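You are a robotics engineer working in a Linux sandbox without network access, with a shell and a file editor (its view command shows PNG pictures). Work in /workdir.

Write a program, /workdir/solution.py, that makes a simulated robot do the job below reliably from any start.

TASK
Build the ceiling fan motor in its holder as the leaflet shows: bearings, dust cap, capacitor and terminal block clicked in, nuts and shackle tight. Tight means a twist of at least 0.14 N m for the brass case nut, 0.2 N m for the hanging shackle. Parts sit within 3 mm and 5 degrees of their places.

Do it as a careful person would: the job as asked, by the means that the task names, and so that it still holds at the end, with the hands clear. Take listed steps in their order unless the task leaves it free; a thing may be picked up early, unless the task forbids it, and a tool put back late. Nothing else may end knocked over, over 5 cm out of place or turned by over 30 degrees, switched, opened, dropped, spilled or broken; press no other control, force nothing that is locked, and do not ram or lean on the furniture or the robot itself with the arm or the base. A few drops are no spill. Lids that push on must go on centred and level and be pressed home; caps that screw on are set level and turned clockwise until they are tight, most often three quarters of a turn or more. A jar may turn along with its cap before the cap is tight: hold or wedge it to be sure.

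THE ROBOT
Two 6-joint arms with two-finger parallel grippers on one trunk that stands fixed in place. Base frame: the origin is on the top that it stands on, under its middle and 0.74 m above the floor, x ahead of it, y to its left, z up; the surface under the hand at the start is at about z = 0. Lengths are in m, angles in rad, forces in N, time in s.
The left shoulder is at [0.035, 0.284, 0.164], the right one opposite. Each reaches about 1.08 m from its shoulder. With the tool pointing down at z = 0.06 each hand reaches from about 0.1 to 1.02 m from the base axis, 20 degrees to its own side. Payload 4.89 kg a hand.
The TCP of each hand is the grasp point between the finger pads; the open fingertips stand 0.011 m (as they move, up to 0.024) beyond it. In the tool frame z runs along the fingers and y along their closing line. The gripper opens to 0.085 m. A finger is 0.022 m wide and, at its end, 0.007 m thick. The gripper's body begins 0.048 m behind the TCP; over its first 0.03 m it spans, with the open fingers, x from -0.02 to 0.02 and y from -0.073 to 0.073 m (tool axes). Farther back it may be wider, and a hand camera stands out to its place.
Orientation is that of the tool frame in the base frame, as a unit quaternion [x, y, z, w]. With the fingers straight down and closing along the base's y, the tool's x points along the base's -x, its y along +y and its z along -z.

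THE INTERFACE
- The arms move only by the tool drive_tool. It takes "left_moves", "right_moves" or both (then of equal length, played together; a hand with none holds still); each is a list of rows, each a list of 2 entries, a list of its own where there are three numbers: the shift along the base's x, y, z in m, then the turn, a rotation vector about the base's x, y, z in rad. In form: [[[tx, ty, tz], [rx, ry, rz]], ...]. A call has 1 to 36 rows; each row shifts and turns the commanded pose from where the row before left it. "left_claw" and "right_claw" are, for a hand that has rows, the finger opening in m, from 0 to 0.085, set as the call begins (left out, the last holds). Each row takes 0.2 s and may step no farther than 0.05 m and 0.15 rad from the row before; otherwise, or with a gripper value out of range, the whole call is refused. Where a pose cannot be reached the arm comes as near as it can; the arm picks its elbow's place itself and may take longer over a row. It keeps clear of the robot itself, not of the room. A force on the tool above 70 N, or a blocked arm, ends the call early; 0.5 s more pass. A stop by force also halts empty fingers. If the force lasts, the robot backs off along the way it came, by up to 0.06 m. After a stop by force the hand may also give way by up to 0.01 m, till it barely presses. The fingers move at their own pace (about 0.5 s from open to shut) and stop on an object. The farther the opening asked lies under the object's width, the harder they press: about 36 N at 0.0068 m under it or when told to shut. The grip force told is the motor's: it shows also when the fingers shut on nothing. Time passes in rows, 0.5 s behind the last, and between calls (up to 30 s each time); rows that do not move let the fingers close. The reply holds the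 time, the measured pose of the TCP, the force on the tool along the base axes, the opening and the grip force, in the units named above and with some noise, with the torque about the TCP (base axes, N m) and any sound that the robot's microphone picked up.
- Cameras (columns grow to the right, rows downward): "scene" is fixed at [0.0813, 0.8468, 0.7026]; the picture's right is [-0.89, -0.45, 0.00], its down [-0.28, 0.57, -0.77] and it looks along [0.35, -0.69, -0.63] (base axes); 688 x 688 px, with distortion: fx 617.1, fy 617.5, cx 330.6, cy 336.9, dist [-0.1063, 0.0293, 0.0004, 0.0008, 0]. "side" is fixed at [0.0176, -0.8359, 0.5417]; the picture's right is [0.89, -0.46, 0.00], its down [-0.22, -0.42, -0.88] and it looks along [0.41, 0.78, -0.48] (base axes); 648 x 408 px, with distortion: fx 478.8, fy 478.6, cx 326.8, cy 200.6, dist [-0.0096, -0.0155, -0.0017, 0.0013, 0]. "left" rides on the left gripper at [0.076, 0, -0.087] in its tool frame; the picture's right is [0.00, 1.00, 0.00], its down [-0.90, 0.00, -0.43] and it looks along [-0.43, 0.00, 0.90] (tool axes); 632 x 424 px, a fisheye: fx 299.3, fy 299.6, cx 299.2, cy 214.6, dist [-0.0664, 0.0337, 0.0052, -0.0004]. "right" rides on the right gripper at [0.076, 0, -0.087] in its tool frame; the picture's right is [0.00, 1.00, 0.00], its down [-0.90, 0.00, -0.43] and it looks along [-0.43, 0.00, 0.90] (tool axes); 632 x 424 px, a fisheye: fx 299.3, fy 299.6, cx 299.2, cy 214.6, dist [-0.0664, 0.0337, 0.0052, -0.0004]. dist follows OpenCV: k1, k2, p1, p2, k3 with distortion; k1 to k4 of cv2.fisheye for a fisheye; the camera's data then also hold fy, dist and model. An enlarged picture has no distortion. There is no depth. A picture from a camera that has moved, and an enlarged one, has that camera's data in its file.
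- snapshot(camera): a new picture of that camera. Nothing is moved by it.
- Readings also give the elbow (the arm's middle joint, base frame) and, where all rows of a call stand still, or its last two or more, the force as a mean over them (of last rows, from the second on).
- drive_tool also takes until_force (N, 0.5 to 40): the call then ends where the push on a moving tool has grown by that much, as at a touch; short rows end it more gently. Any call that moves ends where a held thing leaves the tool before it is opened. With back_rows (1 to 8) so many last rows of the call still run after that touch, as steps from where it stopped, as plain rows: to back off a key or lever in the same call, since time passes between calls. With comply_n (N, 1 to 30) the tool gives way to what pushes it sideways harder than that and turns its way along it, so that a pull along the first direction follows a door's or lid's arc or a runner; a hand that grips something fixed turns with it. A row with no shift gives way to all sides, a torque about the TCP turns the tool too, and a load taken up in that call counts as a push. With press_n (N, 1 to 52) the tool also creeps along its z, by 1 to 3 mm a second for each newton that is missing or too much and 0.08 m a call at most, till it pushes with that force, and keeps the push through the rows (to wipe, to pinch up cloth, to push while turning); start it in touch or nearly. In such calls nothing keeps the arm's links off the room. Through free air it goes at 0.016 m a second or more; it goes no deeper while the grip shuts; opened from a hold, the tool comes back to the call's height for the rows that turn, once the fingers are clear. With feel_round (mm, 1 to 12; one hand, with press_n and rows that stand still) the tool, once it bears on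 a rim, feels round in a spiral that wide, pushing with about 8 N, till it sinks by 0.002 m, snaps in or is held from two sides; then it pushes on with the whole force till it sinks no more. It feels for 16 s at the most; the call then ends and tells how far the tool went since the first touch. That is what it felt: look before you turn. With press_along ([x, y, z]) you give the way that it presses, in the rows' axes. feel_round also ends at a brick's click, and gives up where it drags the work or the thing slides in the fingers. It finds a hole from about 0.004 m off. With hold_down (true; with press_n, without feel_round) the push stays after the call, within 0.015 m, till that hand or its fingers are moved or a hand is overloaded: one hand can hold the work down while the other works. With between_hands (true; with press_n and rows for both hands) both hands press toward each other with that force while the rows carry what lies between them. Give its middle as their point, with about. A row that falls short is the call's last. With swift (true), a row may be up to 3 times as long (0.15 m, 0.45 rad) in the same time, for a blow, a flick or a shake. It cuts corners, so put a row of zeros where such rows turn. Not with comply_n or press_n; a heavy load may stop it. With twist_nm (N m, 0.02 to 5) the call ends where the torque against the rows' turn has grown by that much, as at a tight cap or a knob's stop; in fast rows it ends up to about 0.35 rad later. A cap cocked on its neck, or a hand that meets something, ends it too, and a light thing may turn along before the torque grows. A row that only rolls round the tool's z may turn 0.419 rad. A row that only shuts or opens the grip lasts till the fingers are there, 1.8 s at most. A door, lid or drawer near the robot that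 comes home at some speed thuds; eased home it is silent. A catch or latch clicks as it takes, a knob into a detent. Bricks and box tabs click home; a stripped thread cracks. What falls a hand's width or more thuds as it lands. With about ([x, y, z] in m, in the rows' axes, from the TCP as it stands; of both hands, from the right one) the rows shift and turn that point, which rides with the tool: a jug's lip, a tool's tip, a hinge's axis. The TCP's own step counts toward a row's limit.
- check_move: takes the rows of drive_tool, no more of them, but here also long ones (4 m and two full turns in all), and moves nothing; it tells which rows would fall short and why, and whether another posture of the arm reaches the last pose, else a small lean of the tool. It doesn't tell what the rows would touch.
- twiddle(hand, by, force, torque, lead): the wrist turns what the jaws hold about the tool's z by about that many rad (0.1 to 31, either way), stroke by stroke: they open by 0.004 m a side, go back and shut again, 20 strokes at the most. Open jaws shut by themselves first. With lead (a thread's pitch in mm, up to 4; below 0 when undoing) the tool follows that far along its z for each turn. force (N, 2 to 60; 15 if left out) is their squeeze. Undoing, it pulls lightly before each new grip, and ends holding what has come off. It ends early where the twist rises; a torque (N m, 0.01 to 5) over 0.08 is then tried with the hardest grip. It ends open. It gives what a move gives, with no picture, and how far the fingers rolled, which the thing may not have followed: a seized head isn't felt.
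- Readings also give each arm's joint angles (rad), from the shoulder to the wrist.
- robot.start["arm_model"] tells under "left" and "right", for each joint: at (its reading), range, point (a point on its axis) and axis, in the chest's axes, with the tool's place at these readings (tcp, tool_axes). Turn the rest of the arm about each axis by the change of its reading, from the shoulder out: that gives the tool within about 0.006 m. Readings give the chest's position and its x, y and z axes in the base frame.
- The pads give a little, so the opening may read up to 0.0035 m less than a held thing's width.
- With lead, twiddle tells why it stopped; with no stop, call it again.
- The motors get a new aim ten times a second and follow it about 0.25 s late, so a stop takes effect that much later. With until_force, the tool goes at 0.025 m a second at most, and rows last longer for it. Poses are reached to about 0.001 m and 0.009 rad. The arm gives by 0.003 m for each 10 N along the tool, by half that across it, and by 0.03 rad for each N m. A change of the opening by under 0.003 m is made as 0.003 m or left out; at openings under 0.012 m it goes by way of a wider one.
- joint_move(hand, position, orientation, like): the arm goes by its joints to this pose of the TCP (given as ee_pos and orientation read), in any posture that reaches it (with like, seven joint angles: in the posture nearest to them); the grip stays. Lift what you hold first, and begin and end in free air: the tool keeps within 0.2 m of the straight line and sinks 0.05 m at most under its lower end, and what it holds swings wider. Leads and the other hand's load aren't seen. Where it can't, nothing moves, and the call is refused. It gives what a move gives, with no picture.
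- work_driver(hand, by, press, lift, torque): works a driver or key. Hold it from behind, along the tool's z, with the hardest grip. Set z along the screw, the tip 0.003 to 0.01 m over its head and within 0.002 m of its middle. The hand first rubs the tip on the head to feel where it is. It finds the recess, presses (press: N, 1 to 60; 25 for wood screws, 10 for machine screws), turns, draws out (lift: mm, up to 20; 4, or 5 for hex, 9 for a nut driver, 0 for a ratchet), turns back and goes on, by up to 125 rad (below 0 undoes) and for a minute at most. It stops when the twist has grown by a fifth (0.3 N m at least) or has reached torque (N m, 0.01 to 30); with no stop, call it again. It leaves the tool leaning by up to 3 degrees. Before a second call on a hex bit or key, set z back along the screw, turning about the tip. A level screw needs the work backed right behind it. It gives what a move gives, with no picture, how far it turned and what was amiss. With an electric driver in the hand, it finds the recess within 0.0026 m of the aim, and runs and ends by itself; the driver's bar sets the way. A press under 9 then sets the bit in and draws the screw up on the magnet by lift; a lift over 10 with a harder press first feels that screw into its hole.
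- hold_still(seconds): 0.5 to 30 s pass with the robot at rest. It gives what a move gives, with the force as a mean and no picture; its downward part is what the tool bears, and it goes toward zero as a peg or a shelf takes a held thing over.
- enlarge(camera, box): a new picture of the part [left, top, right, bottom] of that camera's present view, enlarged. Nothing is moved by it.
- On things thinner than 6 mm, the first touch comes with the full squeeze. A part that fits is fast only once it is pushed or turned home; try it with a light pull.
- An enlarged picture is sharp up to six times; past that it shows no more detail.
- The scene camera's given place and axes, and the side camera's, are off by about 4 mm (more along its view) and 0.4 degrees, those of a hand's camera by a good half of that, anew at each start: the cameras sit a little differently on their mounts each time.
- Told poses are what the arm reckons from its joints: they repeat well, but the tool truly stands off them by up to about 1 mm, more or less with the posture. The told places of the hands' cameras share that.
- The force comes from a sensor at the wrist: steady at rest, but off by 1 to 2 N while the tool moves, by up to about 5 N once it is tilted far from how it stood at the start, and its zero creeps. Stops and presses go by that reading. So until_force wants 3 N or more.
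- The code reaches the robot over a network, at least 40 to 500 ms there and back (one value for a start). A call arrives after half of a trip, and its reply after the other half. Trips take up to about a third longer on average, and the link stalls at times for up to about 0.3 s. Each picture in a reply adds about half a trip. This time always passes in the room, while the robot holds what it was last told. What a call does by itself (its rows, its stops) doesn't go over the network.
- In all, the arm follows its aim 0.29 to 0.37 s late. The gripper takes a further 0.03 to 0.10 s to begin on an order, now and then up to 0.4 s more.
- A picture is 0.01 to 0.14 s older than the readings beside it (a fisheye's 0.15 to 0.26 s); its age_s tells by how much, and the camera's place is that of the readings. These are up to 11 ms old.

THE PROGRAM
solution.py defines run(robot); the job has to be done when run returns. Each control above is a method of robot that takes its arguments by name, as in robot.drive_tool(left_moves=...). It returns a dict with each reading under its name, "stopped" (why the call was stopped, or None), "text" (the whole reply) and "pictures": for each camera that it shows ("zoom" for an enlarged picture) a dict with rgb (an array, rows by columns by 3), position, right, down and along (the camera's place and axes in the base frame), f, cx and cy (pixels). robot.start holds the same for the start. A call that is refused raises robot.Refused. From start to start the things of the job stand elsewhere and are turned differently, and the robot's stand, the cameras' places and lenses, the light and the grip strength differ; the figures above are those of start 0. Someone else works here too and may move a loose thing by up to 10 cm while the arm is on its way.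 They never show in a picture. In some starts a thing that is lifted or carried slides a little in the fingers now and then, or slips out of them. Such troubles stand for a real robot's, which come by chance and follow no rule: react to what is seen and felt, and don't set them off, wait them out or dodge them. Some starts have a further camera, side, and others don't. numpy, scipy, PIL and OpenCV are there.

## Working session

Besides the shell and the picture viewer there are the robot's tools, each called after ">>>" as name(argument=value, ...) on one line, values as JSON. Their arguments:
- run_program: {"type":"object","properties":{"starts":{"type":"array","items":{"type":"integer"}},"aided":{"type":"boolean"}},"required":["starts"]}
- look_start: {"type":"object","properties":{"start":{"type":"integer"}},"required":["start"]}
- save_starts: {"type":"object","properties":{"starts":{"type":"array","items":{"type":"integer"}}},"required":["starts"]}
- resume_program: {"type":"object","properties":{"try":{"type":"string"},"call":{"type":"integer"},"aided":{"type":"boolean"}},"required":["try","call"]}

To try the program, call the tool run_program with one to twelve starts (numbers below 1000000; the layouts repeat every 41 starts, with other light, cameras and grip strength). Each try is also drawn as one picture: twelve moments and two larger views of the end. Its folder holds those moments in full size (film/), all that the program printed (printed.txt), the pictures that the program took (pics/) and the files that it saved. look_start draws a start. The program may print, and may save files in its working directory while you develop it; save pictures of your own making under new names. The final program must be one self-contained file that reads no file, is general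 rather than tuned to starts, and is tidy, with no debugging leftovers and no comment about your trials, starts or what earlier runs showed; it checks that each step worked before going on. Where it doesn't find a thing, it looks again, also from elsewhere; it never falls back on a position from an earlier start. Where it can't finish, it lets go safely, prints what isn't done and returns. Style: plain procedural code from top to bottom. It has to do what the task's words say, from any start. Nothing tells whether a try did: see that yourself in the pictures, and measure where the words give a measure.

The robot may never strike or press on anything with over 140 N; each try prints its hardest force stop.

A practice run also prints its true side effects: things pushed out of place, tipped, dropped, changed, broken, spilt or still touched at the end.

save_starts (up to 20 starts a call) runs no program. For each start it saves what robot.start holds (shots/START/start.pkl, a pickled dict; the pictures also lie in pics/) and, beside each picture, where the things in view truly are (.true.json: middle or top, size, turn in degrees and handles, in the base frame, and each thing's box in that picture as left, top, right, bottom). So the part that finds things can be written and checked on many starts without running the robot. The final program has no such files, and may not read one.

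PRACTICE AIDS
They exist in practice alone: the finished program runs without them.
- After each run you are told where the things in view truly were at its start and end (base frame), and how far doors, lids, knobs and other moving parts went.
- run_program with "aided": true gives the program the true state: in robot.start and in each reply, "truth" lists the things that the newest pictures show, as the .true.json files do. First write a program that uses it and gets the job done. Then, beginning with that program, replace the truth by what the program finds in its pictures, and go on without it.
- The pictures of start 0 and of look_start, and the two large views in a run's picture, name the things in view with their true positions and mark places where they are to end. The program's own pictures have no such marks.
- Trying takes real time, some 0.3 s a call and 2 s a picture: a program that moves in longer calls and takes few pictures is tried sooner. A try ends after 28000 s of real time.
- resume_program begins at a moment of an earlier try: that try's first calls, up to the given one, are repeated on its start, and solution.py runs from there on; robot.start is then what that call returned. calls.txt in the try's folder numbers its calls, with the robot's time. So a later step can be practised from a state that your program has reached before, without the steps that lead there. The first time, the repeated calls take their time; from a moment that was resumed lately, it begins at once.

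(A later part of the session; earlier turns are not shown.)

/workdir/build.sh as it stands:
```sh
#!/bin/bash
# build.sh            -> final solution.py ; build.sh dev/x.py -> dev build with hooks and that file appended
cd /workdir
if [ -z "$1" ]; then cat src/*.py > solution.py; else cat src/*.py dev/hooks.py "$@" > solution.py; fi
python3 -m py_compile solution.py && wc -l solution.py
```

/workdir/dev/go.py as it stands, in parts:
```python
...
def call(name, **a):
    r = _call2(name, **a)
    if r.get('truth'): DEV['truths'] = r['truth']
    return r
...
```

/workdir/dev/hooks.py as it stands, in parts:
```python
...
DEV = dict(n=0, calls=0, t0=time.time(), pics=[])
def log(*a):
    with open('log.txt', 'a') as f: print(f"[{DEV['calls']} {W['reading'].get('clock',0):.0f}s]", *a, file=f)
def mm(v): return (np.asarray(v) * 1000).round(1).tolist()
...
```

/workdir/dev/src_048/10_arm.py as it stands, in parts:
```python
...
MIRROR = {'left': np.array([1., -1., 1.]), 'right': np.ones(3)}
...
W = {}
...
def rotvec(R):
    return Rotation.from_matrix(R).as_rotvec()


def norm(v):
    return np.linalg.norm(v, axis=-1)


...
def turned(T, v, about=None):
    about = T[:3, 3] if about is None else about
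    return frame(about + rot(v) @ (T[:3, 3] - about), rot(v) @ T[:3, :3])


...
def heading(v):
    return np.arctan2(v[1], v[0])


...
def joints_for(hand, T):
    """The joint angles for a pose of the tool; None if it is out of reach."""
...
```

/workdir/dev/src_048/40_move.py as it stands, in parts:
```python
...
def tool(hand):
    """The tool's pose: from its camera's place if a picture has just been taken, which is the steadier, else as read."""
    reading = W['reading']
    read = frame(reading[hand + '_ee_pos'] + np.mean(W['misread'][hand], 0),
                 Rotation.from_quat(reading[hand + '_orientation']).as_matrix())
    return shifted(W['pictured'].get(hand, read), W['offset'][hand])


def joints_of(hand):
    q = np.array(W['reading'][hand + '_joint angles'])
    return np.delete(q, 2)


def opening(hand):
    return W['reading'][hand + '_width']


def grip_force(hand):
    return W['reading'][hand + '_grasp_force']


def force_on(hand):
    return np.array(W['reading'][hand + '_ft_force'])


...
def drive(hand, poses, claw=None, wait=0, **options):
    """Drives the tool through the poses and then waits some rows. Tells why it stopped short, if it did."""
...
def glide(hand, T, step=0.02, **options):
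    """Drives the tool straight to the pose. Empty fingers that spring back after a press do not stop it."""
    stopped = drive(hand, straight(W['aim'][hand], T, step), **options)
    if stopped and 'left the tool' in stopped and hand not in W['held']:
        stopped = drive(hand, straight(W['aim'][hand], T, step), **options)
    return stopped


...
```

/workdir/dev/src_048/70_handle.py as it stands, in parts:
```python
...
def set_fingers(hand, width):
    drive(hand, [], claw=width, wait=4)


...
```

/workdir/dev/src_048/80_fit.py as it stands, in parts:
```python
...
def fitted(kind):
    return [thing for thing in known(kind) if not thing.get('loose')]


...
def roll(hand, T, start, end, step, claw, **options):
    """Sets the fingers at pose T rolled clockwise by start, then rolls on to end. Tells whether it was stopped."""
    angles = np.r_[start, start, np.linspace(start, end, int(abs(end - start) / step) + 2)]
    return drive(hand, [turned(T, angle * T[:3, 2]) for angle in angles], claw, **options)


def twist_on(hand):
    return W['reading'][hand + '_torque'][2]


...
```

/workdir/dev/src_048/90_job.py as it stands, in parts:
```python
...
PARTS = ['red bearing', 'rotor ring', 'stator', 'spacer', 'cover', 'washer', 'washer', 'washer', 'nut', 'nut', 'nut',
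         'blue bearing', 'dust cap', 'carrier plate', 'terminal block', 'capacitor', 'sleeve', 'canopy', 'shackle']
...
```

```bash
cd /workdir; cat src/90_job.py dev/hooks.py dev/go.py
```

```text
# ---------------------------------------------------------------- the job

PARTS = ['red bearing', 'rotor ring', 'stator', 'spacer', 'cover', 'washer', 'washer', 'washer', 'nut', 'nut', 'nut',
         'blue bearing', 'dust cap', 'carrier plate', 'terminal block', 'capacitor', 'sleeve', 'canopy', 'shackle']


def plan_fit(thing, target):
    """A plan to take the part from where it lies straight onto its target; None if there is none."""
    kind = thing['kind']
    goals = [seat(kind, target, FITS[kind][4], yaw) for yaw in yaws_for(kind)]

    def goals_for(hand, grip, around):
        if kind in THREADS:
            return [(3 / (0.1 + sum(window(hand, goal @ grip['G'], grip['width'], around))), goal) for goal in goals[::2]]
        return [(0, goal) for goal in goals]

    return plan_grip(thing, goals_for, True)


def neighbours(thing, gap):
    """The loose parts within this gap of the thing, the nearest first."""
    tree = cKDTree(cloud_of(thing))
    gaps = [(tree.query(cloud_of(other))[0].min(), other) for other in W['things'] if other.get('loose') and other is not thing]
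    return [other for distance, other in sorted(gaps, key=lambda item: item[0]) if distance < gap]


def burdens(thing):
    """The loose parts that lie or lean on the thing."""
    tree, top = cKDTree(cloud_of(thing)[:, :2]), middle_of(thing)[2]
    return [other for other in neighbours(thing, 0.006) if cloud_of(other)[:, 2].min() > top - 0.004
            and tree.query(middle_of(other)[:2])[0] < 0.012
            or 0.2 < abs(other['T'][2, 2]) < 0.98 and cloud_of(other)[:, 2].max() > cloud_of(thing)[:, 2].max()]


def move_away(thing):
    """Sets a part down where it is free. Tells whether there was a way to."""
    plan = plan_move(thing)
    if plan:
        log('move', thing['kind'], [plan[k] for k in ('hand', 'park', 'lean')], round(plan['cost'], 2), mm(plan['goal'][:3, 3]))
        pick_up(thing, plan)
        set_down(plan['hand'], plan['goal'])
    return plan is not None


def bring(kind):
    """Puts the next part of this kind in its place, after clearing it and standing it up if need be. Gives the part."""
    for _ in range(6):
        thing, target = locate(kind), target_for(kind)
        thing['chosen'] = 2
        log('located', kind, DEV['n'] - 1, round(thing['score'], 2), mm(middle_of(thing)), deg(tilt_of(thing['T'])))
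        if any(confirmed(other, other['kind']) and any(other is burden for burden in burdens(thing)) and move_away(other)
               for other in neighbours(thing, 0.006)):
            continue
        plan = plan_fit(thing, target)
        if plan:
            break
        if not move_away(thing) and not any(other['kind'] != 'washer' and confirmed(other, other['kind']) and move_away(other)
                                            for other in neighbours(thing, 0.05)):
            thing['chosen'] = -2
            raise Trouble(f'the fingers have no room at the {kind}')
    else:
        raise Trouble(f'the {kind} cannot be stood up')
    hand, yaw = plan['hand'], heading((inverse(target['T']) @ plan['goal'])[:3, 0])
    log('plan', [plan[k] for k in ('hand', 'park', 'lean')], round(plan['cost'], 2), deg(yaw))
    make_way(hand, plan['park'])
    take_aim(hand, seat(kind, target, FITS[kind][1], yaw) @ plan['G'], target)
    pick_up(thing, plan)
    W['heard'] = False
    thing.update(home=seat(kind, target, FITS[kind][5], yaw), hold=seat(kind, target, FITS[kind][4], yaw) @ plan['G'],
                 plan=plan, fast=False)
    insert(hand, kind, target, yaw)
    checkpoint(kind.split()[0] + '_in')
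    return thing


def come_back(thing):
    """Takes the open hand back to where it let go of the part."""
    hand, T = thing['plan']['hand'], thing['hold']
    make_way(hand, thing['plan']['park'])
    travel(hand, lookouts(hand, T)[1], claw=thing['wide'])
    if thing['kind'] == 'nut' and lower(hand, T, 6) > 0.002:
        raise Trouble('the fingers met something at the nut')


def fit_part(kind):
    """Fits the next part of this kind. If one is in its place already from an attempt before, goes on with that."""
    thing = next((thing for thing in known(kind) if thing.get('loose') and 'home' in thing), None)
    state = 'gone'
    if thing:
        thing['T'] = thing['home']
        state = verdict(thing, close_ups(thing, form_of(thing)['size'] + 0.012))
        log('second look', state)
    if state != 'home' or not thing['fast']:
        if state != 'gone' and kind in (*THREADS, *CLICKS):
            come_back(thing)
        else:
            if thing:
                del thing['home']
            thing = bring(kind)
        make_fast(thing['plan']['hand'], thing)
        if step_back(thing['plan']['hand'], thing) != 'home':
            raise Trouble(f'the {kind} does not sit in its place')
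    thing['loose'] = False


def back_off(hand):
    """Lifts the hand, with what it holds, straight up till it is clear of things. Tells whether it was held back."""
    boxes, around, held = hand_boxes(opening(hand)), scene(hand), W['held'].get(hand)
    W['aim'][hand], load = tool(hand), load_of(hand)
    for height in np.arange(0, 0.2, 0.01):
        T = shifted(W['aim'][hand], height * UP)
        if room_at(T, boxes, around, load) > 0.015 or arm_room(hand, T, boxes, around) is None:
            break
    heavy = held and held['kind'] in ('rotor ring', 'stator')
    return bool(height and (rise(hand, 0.003) or glide(hand, T, 0.004, until_force=25 if heavy else 10)))


def put_back(hand):
    """Sets what the hand holds down where it came from, or else lets it go on whatever is below."""
    thing = W['held'][hand]
    try:
        set_down(hand, landing(hand, thing['T']))
    except Missing:
        raise
    except Trouble:
        lower(hand, shifted(tool(hand), -0.25 * UP), 5, 0.004)
        let_go(hand)
        back_off(hand)


def recover():
    """After a step that went wrong: frees the hands, puts back what they still hold and looks for what they dropped."""
    for hand in HANDS:
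        thing = W['held'].get(hand)
        try:
            if thing:
                holding(hand)
            if back_off(hand) and thing:
                holding(hand)
                let_go(hand)
                back_off(hand)
            elif thing:
                thing.pop('home', None)
                put_back(hand)
        except Missing:
            spot = (tool(hand) @ W['held'].pop(hand)['grip'])[:3, 3]
            set_fingers(hand, thing['wide'])
            back_off(hand)
            if 'home' not in thing or norm((spot - thing['home'][:3, 3])[:2]) > 0.02:
                look_near(thing, spot)


def persist(tries, step, *arguments):
    """Does a step, and does it anew if it goes wrong."""
    for _ in range(tries):
        try:
            return step(*arguments)
        except Trouble as trouble:
            reason = str(trouble)
            log('TROUBLE', trouble)
            recover()
            checkpoint('recovered')
    raise Lost(reason)


def survey():
    find_holder()
    add_found(PARTS, survey_pictures())


def survey_again():
    """Finds all loose parts anew."""
    pics = survey_pictures()
    W['things'] = [thing for thing in W['things'] if not thing.get('loose') or 'home' in thing]
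    add_found([kind for index, kind in enumerate(PARTS) if len(known(kind)) <= PARTS[:index].count(kind)], pics)


def unfitted():
    return [kind for index, kind in enumerate(PARTS) if len(fitted(kind)) <= PARTS[:index].count(kind)]


def withdraw():
    for hand in HANDS:
        make_way(hand, 0)


def run(robot):
    begin(robot)
    try:
        persist(3, survey)
        for kind in PARTS:
            try:
                persist(4, fit_part, kind)
            except Lost:
                persist(2, survey_again)
                persist(4, fit_part, kind)
    except (Lost, Trouble) as reason:
        print(f"Stopped, because {reason}. Not fitted: {', '.join(unfitted())}.")
    else:
        print('The motor is built.')
    try:
        persist(2, withdraw)
    except (Lost, Trouble) as reason:
        print(f'The hands are not parked, because {reason}.')


# ======== dev hooks
import glob, pickle, time, os, sys, traceback, json
DEV = dict(n=0, calls=0, t0=time.time(), pics=[])
def log(*a):
    with open('log.txt', 'a') as f: print(f"[{DEV['calls']} {W['reading'].get('clock',0):.0f}s]", *a, file=f)
def mm(v): return (np.asarray(v) * 1000).round(1).tolist()
def deg(v): return np.degrees(v).round(1).tolist()
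_call, _photo = call, photo
def call(name, **a):
    DEV['calls'] += 1
    r = _call(name, **a)
    DEV['last'] = r
    if r.get('stopped') and 'as much as was asked' not in r['stopped'] or name in ('twiddle',) or any(k in a for k in ('press_n',)) or 'thud' in r['text'] or 'sound' in r['text'] or 'heard' in r['text']:
        h = 'left' if 'left_moves' in a or a.get('hand') == 'left' else 'right'
        log('  ', name, {k: v for k, v in a.items() if 'moves' not in k}, '->', [l[:170] for l in r['text'].split('\n') if not l.startswith(('left_', 'right_', 'chest', 'clock', 'left joints', 'right joints'))],
            mm(r[h + '_ee_pos']), 'F', r[h + '_ft_force'], 'M', r[h + '_torque'], 'w', r[h + '_width'])
    if 'truth' in r:
        for t in r['truth']: DEV.setdefault('truth', {})[t['name']] = t
    return r
def photo(hand, point, size):
    aim = W['aim'][hand]; pic = _photo(hand, point, size); open('track.txt', 'a').write(f"{DEV['n'] + 1} {hand} {mm(tool(hand)[:3, 3] - aim[:3, 3])} {mm(rotvec(tool(hand)[:3, :3] @ aim[:3, :3].T))}\n"); DEV['n'] += 1; pic['name'] = n = f"p{DEV['n']:03d}"
    cv2.imwrite(n + '.jpg', pic['rgb'][:, :, ::-1], [cv2.IMWRITE_JPEG_QUALITY, 97])
    pickle.dump(dict({k: v for k, v in pic.items() if k not in ('rgb', 'layers')}, tool=tool(hand), width=opening(hand), bench=dict(W['bench']), call=DEV['calls']), open(n + '.pkl', 'wb'))
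    return pic
def checkpoint(name):
    if DEV.get('nocheck'): return
    pickle.dump(dict(W={k: v for k, v in W.items() if k not in ('robot', 'shapes', 'reading', 'layers')}, calls=DEV['calls'], n=DEV['n'], clock=W['reading']['clock'], ee=W['reading']['right_ee_pos']), open(f"state_{DEV['calls']:04d}_{name}.pkl", 'wb'))
    log('== checkpoint', name, f"real {time.time()-DEV['t0']:.0f}s cpu {time.process_time():.0f}s")
def restore(robot, f=None):
    if f is None:
        for f in sorted(glob.glob('/workdir/runs/*_start' + os.getcwd().split('_start')[-1] + '/state_*.pkl'))[::-1]:
            s = pickle.load(open(f, 'rb'))
            if abs(s.get('clock', -9) - robot.start['clock']) < 2.5 and norm(np.array(s['ee']) - robot.start['right_ee_pos']) < 0.002: break
        else: raise SystemExit('no checkpoint at clock %s' % robot.start['clock'])
    s = pickle.load(open(f, 'rb')); W.clear(); W.update(s['W'], robot=robot, reading=robot.start, shapes=build_shapes()); DEV.update(calls=s['calls'], n=s['n'])
    W['layers'] = {}; W.setdefault('taken', 0); W['pictured'] = {}; W.setdefault('heard', False); W.setdefault('misread', {'right': [np.array([-.0008, .0006, -.0002])], 'left': [np.array([.0007, .0001, .0002])]})
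_roll = roll
def roll(hand, T, start, end, step, claw, **options):
    stopped = _roll(hand, T, start, end, step, claw, **options)
    if 'twist_nm' in options and DEV.get('truths') and DEV.get('nutlog'):
        DEV['rolled'] = DEV.get('rolled', 0) + (end - start)
        if options['twist_nm'] > 0.2 or stopped or twist_on(hand) > 0.05:
            DEV['calls'] += 1
            r = W['robot'].snapshot(camera=hand)
            nuts = [t for t in r.get('truth', []) if 'nut' in t['name'] and norm(np.array(t['centre'][:2]) - T[:2, 3]) < 0.01]
            if nuts: log('nutyaw', nuts[0]['yaw'], nuts[0]['centre'][2], round(twist_on(hand), 2), round(np.degrees(heading(tool(hand)[:3, 0])), 1), bool(stopped))
    return stopped
DEV['nutlog'] = True
KINDNAME = {'bright rotor ring': 'rotor ring', 'rewound stator': 'stator', 'brass spacer': 'spacer', 'small copper-brown cover': 'cover', 'case washer': 'washer', 'blue carrier plate': 'carrier plate', 'black rubber sleeve': 'sleeve', 'copper-brown canopy': 'canopy', 'red-sealed bearing': 'red bearing', 'brass case nut': 'nut', 'blue-sealed bearing': 'blue bearing', 'steel dust cap': 'dust cap', 'white can capacitor': 'capacitor', 'terminal block': 'terminal block', 'hanging shackle': 'shackle'}
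def true_off(thing):
    c = [np.array(t.get('middle', t.get('centre'))) - middle_of(thing) for t in DEV['last'].get('truth', DEV.get('truths', [])) if KINDNAME.get(t['name']) == thing['kind']]
    return 'true-est ' + str(mm(min(c, key=norm))) if c else ''
_call2 = call
def call(name, **a):
    r = _call2(name, **a)
    if r.get('truth'): DEV['truths'] = r['truth']
    return r
_inspect, _measure = inspect, measure
def inspect(thing):
    k, m = thing['kind'], middle_of(thing); ok = _inspect(thing)
    log('inspect', k, '->', thing['kind'] if ok else 'NOT THERE', f"p{DEV['n'] - 1:03d}", round(thing['score'], 2), mm(middle_of(thing)), 'moved', round(1000 * norm(middle_of(thing) - m), 1), 'tilt', deg(tilt_of(thing['T'])), true_off(thing))
    return ok
def measure(thing, pics, rises=(0,)):
    s = _measure(thing, pics, rises)
    if true_off(thing): log('   ', true_off(thing))
    return s
def guarded(step):
    def f(*a):
        try: return step(*a)
        except (Trouble, Lost): raise
        except Exception:
            log('BUG', traceback.format_exc()); raise Trouble('bug')
    return f
def run(robot):
    try:
        if robot.start['clock'] > 5: restore(robot)
        else:
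            begin(robot); persist(3, guarded(survey))
            log('things', [(t['kind'], round(t.get('score', 0), 2), mm(middle_of(t))) for t in W['things']])
            log('survey lacks', [k for i, k in enumerate(PARTS) if sum(t['kind'] == k for t in W['things']) <= PARTS[:i].count(k)])
            checkpoint('survey')
        DEV['lenient'] = LENIENT
        for kind in unfitted():
            try:
                try: persist(3, guarded(fit_part), kind)
                except Lost:
                    persist(2, guarded(survey_again)); log('things', [(t['kind'], round(t.get('score', 0), 2), mm(middle_of(t))) for t in W['things'] if t.get('loose')])
                    persist(2, guarded(fit_part), kind)
                checkpoint(kind.split()[0])
            except (Lost, Trouble) as e:
                log('GAVE UP', kind, e)
                if kind in ('stator', 'cover', 'carrier plate', 'canopy'): break
        log('unfitted', unfitted())
        persist(2, withdraw); log('END')
    except Exception:
        log('FATAL', traceback.format_exc())
LENIENT = True
```

```bash
cd /workdir; ls runs | tail -15; ls runs/048_start9 | grep -v '^p[0-9]' | head -60; cat dev/nutyaw.py
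```

```text
047_start6
047_start7
047_start9
048_start0
048_start10
048_start11
048_start15
048_start16
048_start17
048_start3
048_start42
048_start5
048_start6
048_start8
048_start9
calls.txt
film
film.png
log.txt
pics
printed.txt
solution.py
state_0051_survey.pkl
state_0079_recovered.pkl
state_0102_red_in.pkl
state_0118_red.pkl
state_0138_rotor_in.pkl
state_0144_rotor.pkl
state_0162_stator_in.pkl
state_0168_stator.pkl
state_0206_recovered.pkl
state_0237_recovered.pkl
state_0255_spacer_in.pkl
state_0261_spacer.pkl
state_0281_cover_in.pkl
state_0287_cover.pkl
state_0307_washer_in.pkl
state_0313_washer.pkl
state_0334_washer_in.pkl
state_0340_washer.pkl
state_0359_washer_in.pkl
state_0365_washer.pkl
state_0401_nut_in.pkl
state_0506_nut.pkl
state_0605_recovered.pkl
state_0623_nut_in.pkl
state_0694_nut.pkl
state_0744_nut_in.pkl
state_0842_nut.pkl
state_0862_blue_in.pkl
state_0878_blue.pkl
state_0896_dust_in.pkl
state_0912_dust.pkl
state_0930_carrier_in.pkl
state_0936_carrier.pkl
state_0954_terminal_in.pkl
state_0970_terminal.pkl
state_1004_capacitor_in.pkl
state_1020_capacitor.pkl
state_1042_sleeve_in.pkl
state_1048_sleeve.pkl
state_1066_canopy_in.pkl
state_1072_canopy.pkl
state_1105_shackle_in.pkl
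state_1176_shackle.pkl
track.txt
import sys,re,numpy as np
for d in sys.argv[1:]:
    L=open(f'/workdir/runs/{d}/log.txt').read().split('\n'); rows=[]
    print(d,'grip',next(l for l in L if 'gripped' in l).split()[9])
    for l in L:
        if 'nutyaw' in l: a=l.split('nutyaw ')[1].split(); rows.append((float(a[0]),float(a[2]),a[4]=='True'))
        if 'sight nut' in l and rows:
            y=-np.degrees(np.unwrap(np.radians([r[0] for r in rows]))); y-=y[0]
            print('  ',' '.join(f"{v:.0f}:{'S' if r[2] else int(r[1]*100)}" for v,r in zip(y,rows))); rows=[]
```

```bash
cd /workdir; grep -n "rolled\|nutyaw" runs/048_start8/log.txt | head -120 | cut -c1-150
```

```text
144:[313 674s] rolled 1.1 twist -0.02 0 20.1 [-0.1 -0.7  0.4]
145:[317 680s] rolled 2.2 twist -0.01 0 20.1 [-0.4 -0.3  0.6]
146:[319 685s] rolled 3.3 twist -0.01 0 20.1 [ 0.2 -0.2  0.5]
147:[321 690s] rolled 4.4 twist -0.022 0 20.1 [-0.1  0.2  0.6]
148:[323 694s] rolled 5.5 twist -0.022 0 19.5 [0.1 0.1 0.6]
149:[325 698s] rolled 6.6 twist -0.022 0 19.5 [0.3 0.2 0.1]
150:[327 703s] rolled 7.71 twist -0.021 0 19.1 [0.3 0.  0.5]
151:[329 708s] rolled 8.82 twist -0.02 0 19.5 [0.  0.1 0.5]
152:[331 712s] rolled 9.92 twist -0.019 0 19.5 [0.1 0.  0.2]
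153:[333 716s] rolled 11.02 twist -0.039 0 20.1 [ 0.  -0.1  0.4]
154:[335 721s] rolled 12.13 twist -0.028 0 20.1 [-0.2  0.6  0.5]
155:[337 726s] rolled 13.22 twist -0.018 0 20.1 [0.3 0.1 0.2]
156:[339 730s] rolled 14.32 twist -0.038 0 20.1 [0.  0.1 0.6]
157:[341 735s] rolled 15.42 twist -0.009 0 20.1 [-0.1  0.3  0.3]
158:[343 739s] rolled 16.52 twist -0.018 0 19.5 [0.1 0.1 0.3]
159:[345 744s] rolled 17.62 twist -0.018 0 19.5 [0.  0.  0.6]
160:[347 748s] rolled 18.73 twist 0.002 0 19.1 [-0.3  0.   0.1]
161:[349 753s] rolled 19.82 twist -0.017 0 19.5 [0.3 0.2 0.5]
162:[351 758s] rolled 20.92 twist -0.017 0 19.5 [0.1 0.2 0.9]
163:[353 762s] rolled 22.02 twist -0.028 0 19.5 [-0.1 -0.4  0.8]
164:[355 767s] rolled 23.12 twist -0.027 0 20.1 [ 0.3 -0.4  0.2]
165:[357 771s] rolled 24.21 twist -0.027 0 20.1 [0.  0.2 0.6]
166:[359 776s] rolled 25.31 twist -0.017 0 20.1 [0.8 2.7 0.5]
167:[361 780s] rolled 26.41 twist -0.027 0 20.1 [0.1 0.2 0.6]
168:[363 786s] rolled 27.52 twist -0.016 0 19.5 [0.5 0.3 0. ]
169:[365 791s] rolled 28.62 twist 0.004 0 19.5 [ 0.1 -0.4  0.7]
170:[367 796s] rolled 29.72 twist -0.026 0 19.1 [ 1.2  1.  -0.1]
171:[369 802s] rolled 30.82 twist -0.016 0 19.5 [0.5 0.3 0.3]
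172:[371 807s] rolled 31.92 twist 0.003 0 19.5 [ 3.2 -0.3  0.5]
173:[373 812s] rolled 33.03 twist 0.014 0 19.5 [ 3.3 -0.5  0.7]
174:[375 816s] rolled 34.14 twist 0.024 0 20.1 [0.9 2.7 0.5]
175:[377 821s] rolled 35.25 twist 0.024 0 20.1 [0.8 2.3 0. ]
176:[379 826s] rolled 36.35 twist -0.026 0 20.1 [ 1.2 -0.4  0.1]
177:[381 831s] rolled 37.45 twist 0.014 0 20.1 [1.1 2.5 0.2]
178:[383 837s] rolled 38.55 twist 0.044 0 19.5 [0.5 0.  0.6]
180:[386 840s] nutyaw 41.0 0.065 -0.09 -7.3 True
181:[386 840s] rolled 38.67 twist 0.1 0 19.5 [ 0.1 -0.5  0.2]
182:[388 843s] nutyaw 28.0 0.065 0.13 -20.7 False
183:[388 843s] rolled 38.9 twist 0.124 0 19.5 [ 3.2 -1.   0.6]
184:[390 846s] nutyaw 15.0 0.065 0.22 -33.7 False
185:[390 846s] rolled 39.13 twist 0.214 0 19.5 [ 3.  -3.2  0.6]
186:[392 848s] nutyaw 2.0 0.065 0.27 -47.1 False
187:[392 848s] rolled 39.37 twist 0.264 0 19.5 [-0.6 -3.3  0.4]
219:[453 977s] rolled 1.6 twist -0.02 0 19.5 [-0.5  0.5  0.4]
220:[457 986s] rolled 3.8 twist -0.02 0 20.1 [0.1 0.1 0.2]
221:[459 992s] rolled 6.0 twist -0.01 0 20.1 [0.1 0.5 0.4]
222:[461 998s] rolled 8.2 twist -0.01 0 19.5 [0.1 0.1 0.3]
223:[463 1004s] rolled 10.4 twist 0.002 0 19.5 [0.  0.2 0.2]
224:[465 1009s] rolled 12.61 twist 0.002 0 19.5 [-2.7  0.2  1.1]
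225:[467 1015s] rolled 14.81 twist -0.016 0 20.1 [0.  0.  0.2]
226:[469 1022s] rolled 17.01 twist 0.005 0 20.1 [-2.9  0.1  0.9]
227:[471 1028s] rolled 19.22 twist -0.013 0 19.5 [-0.1 -0.2  0.1]
228:[473 1033s] rolled 21.42 twist -0.034 0 19.5 [0.3 0.1 0.2]
229:[475 1040s] rolled 23.62 twist -0.024 0 20.1 [-0.2 -0.7  0.2]
230:[477 1046s] rolled 25.82 twist -0.023 0 20.1 [ 0.  -0.2  0. ]
231:[479 1052s] rolled 28.04 twist 0.028 0 19.5 [-3.3  0.2  0.5]
232:[481 1058s] rolled 30.24 twist 0.027 0 19.1 [-3.2  0.   1. ]
233:[483 1064s] rolled 32.45 twist 0.017 0 19.5 [-3.5  0.2  0.4]
234:[485 1070s] rolled 34.66 twist 0.018 0 20.1 [-3.6  0.7  0.7]
235:[487 1076s] rolled 36.87 twist -0.002 0 20.1 [ 0.2 -0.1 -0.1]
237:[490 1081s] nutyaw -148.0 0.065 -0.04 161.4 True
238:[490 1081s] rolled 37.27 twist 0.1 0 19.5 [-0.3  0.7  0.1]
239:[492 1083s] nutyaw -163.0 0.065 0.06 146.6 False
240:[492 1083s] rolled 37.52 twist 0.058 0 19.5 [0.9 3.3 0. ]
241:[494 1086s] nutyaw -177.0 0.065 0.05 132.7 False
242:[494 1086s] rolled 37.76 twist 0.048 0 19.5 [ 0.2 -0.2 -0.4]
243:[496 1088s] nutyaw 169.0 0.065 0.06 118.4 False
244:[496 1088s] rolled 38.01 twist 0.058 0 19.5 [0.2 0.  0.6]
246:[498 1090s] nutyaw 149.0 0.065 -0.21 101.4 True
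247:[498 1090s] rolled 38.31 twist 0.1 0 19.5 [0.  0.  0.3]
248:[500 1093s] nutyaw 135.0 0.065 0.21 88.1 False
249:[500 1093s] rolled 38.54 twist 0.208 0 19.5 [ 0.1 -0.3  0.3]
250:[502 1096s] nutyaw 126.0 0.065 0.25 74.7 False
251:[502 1096s] rolled 38.78 twist 0.248 0 19.5 [0.1 2.5 0.2]
282:[557 1216s] rolled 0.3 twist -0.04 0 20.1 [-0.5 -0.1 -2.9]
283:[561 1224s] rolled 2.5 twist -0.03 0 19.5 [0.  0.1 0.4]
284:[563 1231s] rolled 4.7 twist -0.017 0 19.5 [ 0.   0.  -0.1]
285:[565 1238s] rolled 6.9 twist -0.025 0 19.5 [-0.1  0.2  0.2]
286:[567 1245s] rolled 9.1 twist -0.014 0 20.1 [0.1 0.3 0. ]
287:[569 1252s] rolled 11.29 twist -0.015 0 20.1 [-0.4 -0.1  0.1]
288:[571 1258s] rolled 13.49 twist -0.034 0 19.5 [ 0.  -0.1 -0.3]
289:[573 1265s] rolled 15.69 twist -0.024 0 19.5 [0.1 0.4 0.2]
290:[575 1271s] rolled 17.89 twist -0.012 0 19.5 [-0.8  0.1  2.9]
291:[577 1278s] rolled 20.08 twist -0.022 0 20.1 [-0.4  0.2 -0.6]
292:[579 1285s] rolled 22.28 twist -0.033 0 20.1 [-0.4  0.   0.5]
293:[581 1291s] rolled 24.47 twist -0.022 0 19.5 [-0.8  0.1  0. ]
294:[583 1298s] rolled 26.68 twist -0.022 0 19.5 [0.  0.1 0.3]
295:[585 1304s] rolled 28.88 twist -0.011 0 19.5 [-0.1  0.4  0.3]
296:[587 1310s] rolled 31.08 twist -0.031 0 20.1 [-0.2 -0.2 -0.1]
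297:[589 1317s] rolled 33.28 twist -0.021 0 20.1 [0.4 0.8 0. ]
298:[591 1324s] rolled 35.48 twist -0.032 0 19.5 [-0.2  0.   0.2]
300:[594 1329s] nutyaw 59.0 0.065 -0.12 -167.4 True
301:[594 1329s] rolled 37.42 twist 0.1 0 19.1 [0.1 0.7 0.1]
302:[596 1332s] nutyaw 46.0 0.065 0.11 179.3 False
303:[596 1332s] rolled 37.65 twist 0.108 0 19.1 [-7.9 -0.9  8.8]
305:[599 1337s] nutyaw 42.0 0.065 -0.22 -63.4 True
306:[599 1337s] rolled 37.79 twist 0.1 1 19.1 [0.7 0.3 0.1]
308:[601 1339s] nutyaw 40.0 0.065 -0.22 -66.1 True
309:[601 1339s] rolled 37.89 twist 0.1 2 19.1 [-0.2  0.6  0.5]
311:[603 1340s] nutyaw 40.0 0.065 -0.21 -66.9 True
312:[603 1340s] rolled 37.99 twist 0.1 3 19.1 [-0.6  0.9  0.3]
314:[605 1342s] nutyaw 39.0 0.065 -0.23 -67.4 True
315:[605 1342s] rolled 38.09 twist 0.1 4 19.1 [0.  0.3 0.1]
317:[607 1344s] nutyaw 38.0 0.065 -0.25 -68.1 True
318:[607 1344s] rolled 38.19 twist 0.1 5 19.1 [0.4 0.3 0.3]
320:[609 1345s] nutyaw 38.0 0.065 -0.24 -68.7 True
321:[609 1345s] rolled 38.29 twist 0.1 6 19.1 [ 0.3  0.4 -0.3]
323:[611 1347s] nutyaw 38.0 0.065 -0.18 -69.3 True
324:[611 1347s] rolled 38.39 twist 0.1 7 19.5 [-0.2  0.   0.5]
326:[613 1349s] nutyaw 37.0 0.065 -0.17 -70.0 True
327:[613 1349s] rolled 38.49 twist 0.1 8 19.5 [-0.4  0.   0.3]
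329:[615 1350s] nutyaw 37.0 0.065 -0.19 -70.8 True
330:[615 1350s] rolled 38.59 twist 0.1 9 19.5 [-0.5  0.4  0.3]
332:[617 1352s] nutyaw 36.0 0.065 -0.19 -71.4 True
333:[617 1352s] rolled 38.69 twist 0.1 10 19.5 [ 0.   0.1 -0.2]
335:[619 1354s] nutyaw 35.0 0.065 -0.18 -72.2 True
336:[619 1354s] rolled 38.79 twist 0.1 11 19.5 [0.2 0.2 0.2]
338:[621 1355s] nutyaw 35.0 0.065 -0.03 -72.4 True
339:[621 1355s] rolled 38.89 twist 0.1 12 19.5 [-0.2  0.   0.5]
341:[623 1357s] nutyaw 34.0 0.065 -0.17 -73.3 True
```

```bash
cd /workdir; cat > dev/e50.py <<'EOF'
DEV['nutlog'] = False
def nut_yaw(hand, T):
    DEV['calls'] += 1
    r = W['robot'].snapshot(camera=hand)
    nuts = [t for t in r.get('truth', []) if 'nut' in t['name'] and norm(np.array(t['centre'][:2]) - T[:2, 3]) < 0.01]
    return nuts[0]['yaw'] if nuts else None
def fine(hand, nut, T, angle, back, ahead, count, tag, step=0.04):
    for i in range(count):
        if angle > ahead - 0.05:
            drive(hand, [], claw=nut['wide'], wait=3)
            log('EXP', tag, 'open zero', twist_on(hand))
            roll(hand, T, angle, -back, 0.4, nut['wide']); angle = -back
            log('EXP', tag, 'open zero', twist_on(hand))
            set_fingers(hand, 0.)
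        angle += step
        drive(hand, [turned(T, angle * T[:3, 2])], 0., wait=2)
        log('EXP', tag, 'tool', round(np.degrees(heading(tool(hand)[:3, 0])), 1), 'M', twist_on(hand), 'w', mm(opening(hand)), 'g', grip_force(hand), force_on(hand), 'yaw', nut_yaw(hand, T) if i % 3 == 0 or i == count - 1 else '')
    return angle
_tnd = turn_nut_down
def regrip(hand, nut, T, back):
    drive(hand, [], claw=nut['wide'], wait=3)
    angle = rotvec(tool(hand)[:3, :3] @ T[:3, :3].T) @ T[:3, 2]
    q = joints_of(hand)[5]; angle = (q - joints_for(hand, T)[5]) * MIRROR[hand][1]
    W['aim'][hand] = tool(hand)
    glide(hand, turned(T, angle * T[:3, 2]), 0.002)
    roll(hand, T, angle, -back, 0.4, nut['wide'])
    log('EXP zero', twist_on(hand), 'yaw', nut_yaw(hand, T))
    return -back
def turn_nut_down(hand, nut, grasp, T, back, ahead):
    index = len(fitted('nut'))
    if index == 1:
        log('EXP usual', _tnd(hand, nut, grasp, T, back, ahead), 'yaw', nut_yaw(hand, T))
        angle = regrip(hand, nut, T, back); set_fingers(hand, 0.)
        fine(hand, nut, T, angle, back, ahead, 24, 'after usual')
        return 0.3
    angle, rolled = 0., 0.
    while rolled < 60:
        if angle > ahead - 0.1:
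            if grasp is not T:
                drive(hand, [], claw=nut['wide'], wait=3)
                glide(hand, turned(T, angle * T[:3, 2]), 0.002)
            roll(hand, T, angle, -back, 0.4, nut['wide'])
            grasp, angle = T, -back
        before = joints_of(hand)[5]
        stopped = roll(hand, grasp, angle, min(ahead, angle + (np.pi if rolled < 33 else 0.3)), 0.3 if rolled < 33 else 0.1, 0., wait=2, twist_nm=0.14 if rolled < 33 else 1)
        gone = (joints_of(hand)[5] - before) * MIRROR[hand][1]
        angle, rolled = angle + gone, rolled + max(gone, 0.1)
        if rolled > 33: log('EXP rolled', round(rolled, 2), twist_on(hand), stopped and stopped[:30], mm(opening(hand)))
        if rolled > 33 and twist_on(hand) > 0.05: break
    log('EXP seated yaw', nut_yaw(hand, T))
    angle = regrip(hand, nut, T, back)
    if index == 2:
        for torque in (0.2, 0.3):
            call('twiddle', hand=hand, by=0.9, force=60, torque=torque)
            log('EXP twiddled', torque, 'yaw', nut_yaw(hand, T))
            W['aim'][hand] = tool(hand)
            angle = regrip(hand, nut, T, back)
    set_fingers(hand, 0.)
    fine(hand, nut, T, angle, back, ahead, 60 if index == 0 else 24, 'law' if index == 0 else 'after twiddle')
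    return 0.3
_unf = unfitted
def unfitted(): return [k for k in _unf() if PARTS.index(k) <= PARTS.index('nut')]
EOF
./build.sh dev/go.py dev/e50.py
```

```text
2611 solution.py
```

>>> run_program(starts=[12,9,11,17], aided=true)

```text
start 12: the program ran to its end; ended at 1741 s after 797 calls; force stops 0; side effects: none; picture: runs/049_start12/film.png
truly, at the start (base frame, m): bright rotor ring middle [0.615, 0.302, 0.01], turned 158.0 degrees; rewound stator middle [0.463, -0.197, 0.082], turned -89.0 degrees; brass spacer middle [0.452, -0.465, 0.007], turned -14.0 degrees; small copper-brown cover middle [0.425, 0.207, 0.019], turned -81.0 degrees; case washer middle [0.438, -0.309, 0.021], turned -90.0 degrees; case washer middle [0.438, -0.355, 0.021], turned -90.0 degrees; case washer middle [0.438, -0.401, 0.021], turned -90.0 degrees; blue carrier plate middle [0.324, 0.384, 0.014], turned 93.0 degrees; black rubber sleeve middle [0.288, -0.371, 0.014], turned 154.0 degrees; copper-brown canopy middle [0.141, 0.116, 0.034], turned 39.0 degrees; red-sealed bearing middle [0.096, -0.297, 0.005], turned -27.0 degrees; brass case nut middle [0.279, -0.235, 0.01], turned 47.0 degrees; brass case nut middle [0.34, -0.177, 0.01], turned -65.0 degrees; brass case nut middle [0.37, -0.342, 0.022], turned -171.0 degrees; blue-sealed bearing middle [0.168, -0.09, 0.006], turned 180.0 degrees; steel dust cap middle [0.6, -0.333, 0.006], turned 88.0 degrees
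truly, at the end (base frame, m): bright rotor ring middle [0.365, -0.019, 0.044], turned -99.0 degrees; rewound stator middle [0.365, -0.019, 0.099], turned -25.0 degrees; brass spacer middle [0.365, -0.019, 0.067], turned 158.0 degrees; small copper-brown cover middle [0.366, -0.019, 0.063], turned 29.0 degrees; case washer middle [0.438, -0.021, 0.05], turned -160.0 degrees; case washer middle [0.33, 0.045, 0.05], turned -62.0 degrees; case washer middle [0.514, -0.121, 0.007], turned -23.0 degrees; blue carrier plate middle [0.324, 0.384, 0.014], turned 93.0 degrees; black rubber sleeve middle [0.288, -0.371, 0.014], turned 154.0 degrees; copper-brown canopy middle [0.141, 0.116, 0.034], turned 39.0 degrees; brass case nut middle [0.33, 0.045, 0.065], turned -1.0 degrees; brass case nut middle [0.438, -0.021, 0.065], turned -15.0 degrees; brass case nut middle [0.2, -0.004, 0.014], turned -135.0 degrees; blue-sealed bearing middle [0.168, -0.09, 0.006], turned 180.0 degrees; steel dust cap middle [0.6, -0.333, 0.006], turned 88.0 degrees; white can capacitor middle [0.178, 0.222, 0.013], turned -94.0 degrees

start 9: the program ran to its end; ended at 2217 s after 965 calls; force stops 0; side effects: none; picture: runs/049_start9/film.png
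truly, at the start (base frame, m): bright rotor ring middle [0.551, 0.431, 0.01], turned 164.0 degrees; rewound stator middle [0.408, -0.129, 0.082], turned -88.0 degrees; brass spacer middle [0.419, -0.044, 0.007], turned -78.0 degrees; small copper-brown cover middle [0.39, 0.23, 0.019], turned -90.0 degrees; case washer middle [0.388, -0.246, 0.021], turned -90.0 degrees; case washer middle [0.388, -0.292, 0.021], turned -90.0 degrees; case washer middle [0.388, -0.338, 0.021], turned -90.0 degrees; blue carrier plate middle [0.341, 0.406, 0.014], turned -100.0 degrees; black rubber sleeve middle [0.296, -0.25, 0.009], turned 99.0 degrees; copper-brown canopy middle [0.23, 0.273, 0.034], turned 92.0 degrees; red-sealed bearing middle [0.11, -0.001, 0.005], turned 149.0 degrees; brass case nut middle [0.561, -0.244, 0.01], turned 34.0 degrees; brass case nut middle [0.415, -0.403, 0.01], turned 92.0 degrees; brass case nut middle [0.216, -0.371, 0.01], turned 55.0 degrees; blue-sealed bearing middle [0.515, -0.271, 0.006], turned 136.0 degrees; steel dust cap middle [0.103, -0.072, 0.006], turned -28.0 degrees
truly, at the end (base frame, m): bright rotor ring middle [0.314, 0.029, 0.044], turned -141.0 degrees; rewound stator middle [0.314, 0.029, 0.099], turned 9.0 degrees; brass spacer middle [0.314, 0.029, 0.067], turned 173.0 degrees; small copper-brown cover middle [0.314, 0.029, 0.063], turned -91.0 degrees; case washer middle [0.278, 0.093, 0.05], turned 123.0 degrees; case washer middle [0.276, -0.033, 0.05], turned -130.0 degrees; case washer middle [0.387, 0.028, 0.05], turned 168.0 degrees; blue carrier plate middle [0.341, 0.406, 0.014], turned -100.0 degrees; black rubber sleeve middle [0.296, -0.25, 0.009], turned 99.0 degrees; copper-brown canopy middle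 [0.23, 0.273, 0.034], turned 92.0 degrees; red-sealed bearing middle [0.314, 0.029, 0.026], turned 11.0 degrees; brass case nut middle [0.278, 0.093, 0.065], turned -31.0 degrees; brass case nut middle [0.387, 0.028, 0.065], turned -10.0 degrees; brass case nut middle [0.276, -0.033, 0.065], turned -31.0 degrees; blue-sealed bearing middle [0.515, -0.271, 0.006], turned 136.0 degrees; steel dust cap middle [0.103, -0.072, 0.006], turned -28.0 degrees

start 11: the program ran to its end; ended at 1810 s after 776 calls; force stops 0; side effects: none; picture: runs/049_start11/film.png
truly, at the start (base frame, m): bright rotor ring middle [0.502, 0.369, 0.01], turned -1.0 degrees; rewound stator middle [0.447, -0.206, 0.082], turned -81.0 degrees; brass spacer middle [0.313, -0.344, 0.007], turned 33.0 degrees; small copper-brown cover middle [0.43, 0.182, 0.019], turned -90.0 degrees; case washer middle [0.439, -0.32, 0.021], turned -89.0 degrees; case washer middle [0.44, -0.366, 0.021], turned -89.0 degrees; case washer middle [0.441, -0.412, 0.021], turned -89.0 degrees; blue carrier plate middle [0.219, 0.334, 0.014], turned 26.0 degrees; black rubber sleeve middle [0.251, -0.451, 0.014], turned -119.0 degrees; copper-brown canopy middle [0.275, 0.152, 0.034], turned -89.0 degrees; red-sealed bearing middle [0.485, -0.023, 0.005], turned 33.0 degrees; brass case nut middle [0.356, -0.336, 0.01], turned -174.0 degrees; brass case nut middle [0.354, -0.393, 0.01], turned 160.0 degrees; brass case nut middle [0.556, -0.383, 0.01], turned -109.0 degrees; blue-sealed bearing middle [0.483, -0.081, 0.006], turned 180.0 degrees; steel dust cap middle [0.186, -0.081, 0.006], turned 43.0 degrees
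truly, at the end (base frame, m): bright rotor ring middle [0.365, -0.019, 0.044], turned 51.0 degrees; rewound stator middle [0.365, -0.019, 0.099], turned 47.0 degrees; brass spacer middle [0.365, -0.019, 0.067], turned 68.0 degrees; small copper-brown cover middle [0.365, -0.019, 0.063], turned 149.0 degrees; case washer middle [0.328, -0.081, 0.05], turned 61.0 degrees; case washer middle [0.33, 0.045, 0.05], turned -51.0 degrees; case washer middle [0.438, -0.02, 0.05], turned -5.0 degrees; blue carrier plate middle [0.219, 0.334, 0.014], turned 26.0 degrees; black rubber sleeve middle [0.251, -0.451, 0.014], turned -119.0 degrees; copper-brown canopy middle [0.275, 0.152, 0.034], turned -89.0 degrees; red-sealed bearing middle [0.365, -0.019, 0.026], turned -118.0 degrees; brass case nut middle [0.438, -0.02, 0.065], turned 89.0 degrees; brass case nut middle [0.33, 0.045, 0.065], turned 129.0 degrees; brass case nut middle [0.328, -0.081, 0.065], turned -57.0 degrees; blue-sealed bearing middle [0.483, -0.081, 0.006], turned 180.0 degrees; steel dust cap middle [0.186, -0.081, 0.006], turned 43.0 degrees

start 17: the program ran to its end; ended at 1492 s after 709 calls; force stops 0; side effects: none; picture: runs/049_start17/film.png
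truly, at the start (base frame, m): bright rotor ring middle [0.631, 0.383, 0.01], turned -170.0 degrees; rewound stator middle [0.187, -0.143, 0.078], turned -131.0 degrees; brass spacer middle [0.313, -0.237, 0.007], turned -4.0 degrees; small copper-brown cover middle [0.393, 0.228, 0.019], turned -83.0 degrees; case washer middle [0.438, -0.259, 0.021], turned -90.0 degrees; case washer middle [0.438, -0.305, 0.021], turned -90.0 degrees; case washer middle [0.438, -0.351, 0.021], turned -90.0 degrees; blue carrier plate middle [0.214, 0.345, 0.014], turned 172.0 degrees; black rubber sleeve middle [0.5, -0.408, 0.009], turned 2.0 degrees; copper-brown canopy middle [0.193, 0.166, 0.034], turned -34.0 degrees; red-sealed bearing middle [0.314, -0.12, 0.005], turned -158.0 degrees; brass case nut middle [0.525, -0.321, 0.01], turned 49.0 degrees; brass case nut middle [0.477, -0.078, 0.01], turned 70.0 degrees; brass case nut middle [0.275, -0.314, 0.01], turned -145.0 degrees; blue-sealed bearing middle [0.262, -0.366, 0.006], turned 78.0 degrees; steel dust cap middle [0.156, -0.312, 0.006], turned 153.0 degrees
truly, at the end (base frame, m): bright rotor ring middle [0.364, 0.029, 0.044], turned 8.0 degrees; rewound stator middle [0.364, 0.029, 0.099], turned -123.0 degrees; brass spacer middle [0.364, 0.028, 0.067], turned 55.0 degrees; small copper-brown cover middle [0.364, 0.029, 0.063], turned 30.0 degrees; case washer middle [0.438, 0.028, 0.05], turned -180.0 degrees; case washer middle [0.328, -0.034, 0.05], turned -111.0 degrees; case washer middle [0.328, 0.092, 0.05], turned 144.0 degrees; blue carrier plate middle [0.214, 0.345, 0.014], turned 172.0 degrees; black rubber sleeve middle [0.5, -0.408, 0.009], turned 2.0 degrees; copper-brown canopy middle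 [0.193, 0.166, 0.034], turned -34.0 degrees; red-sealed bearing middle [0.364, 0.029, 0.026], turned 65.0 degrees; brass case nut middle [0.437, 0.029, 0.065], turned 97.0 degrees; brass case nut middle [0.328, -0.035, 0.065], turned 58.0 degrees; brass case nut middle [0.328, 0.092, 0.065], turned -5.0 degrees; blue-sealed bearing middle [0.262, -0.366, 0.006], turned 78.0 degrees; steel dust cap middle [0.156, -0.312, 0.006], turned 153.0 degrees
```

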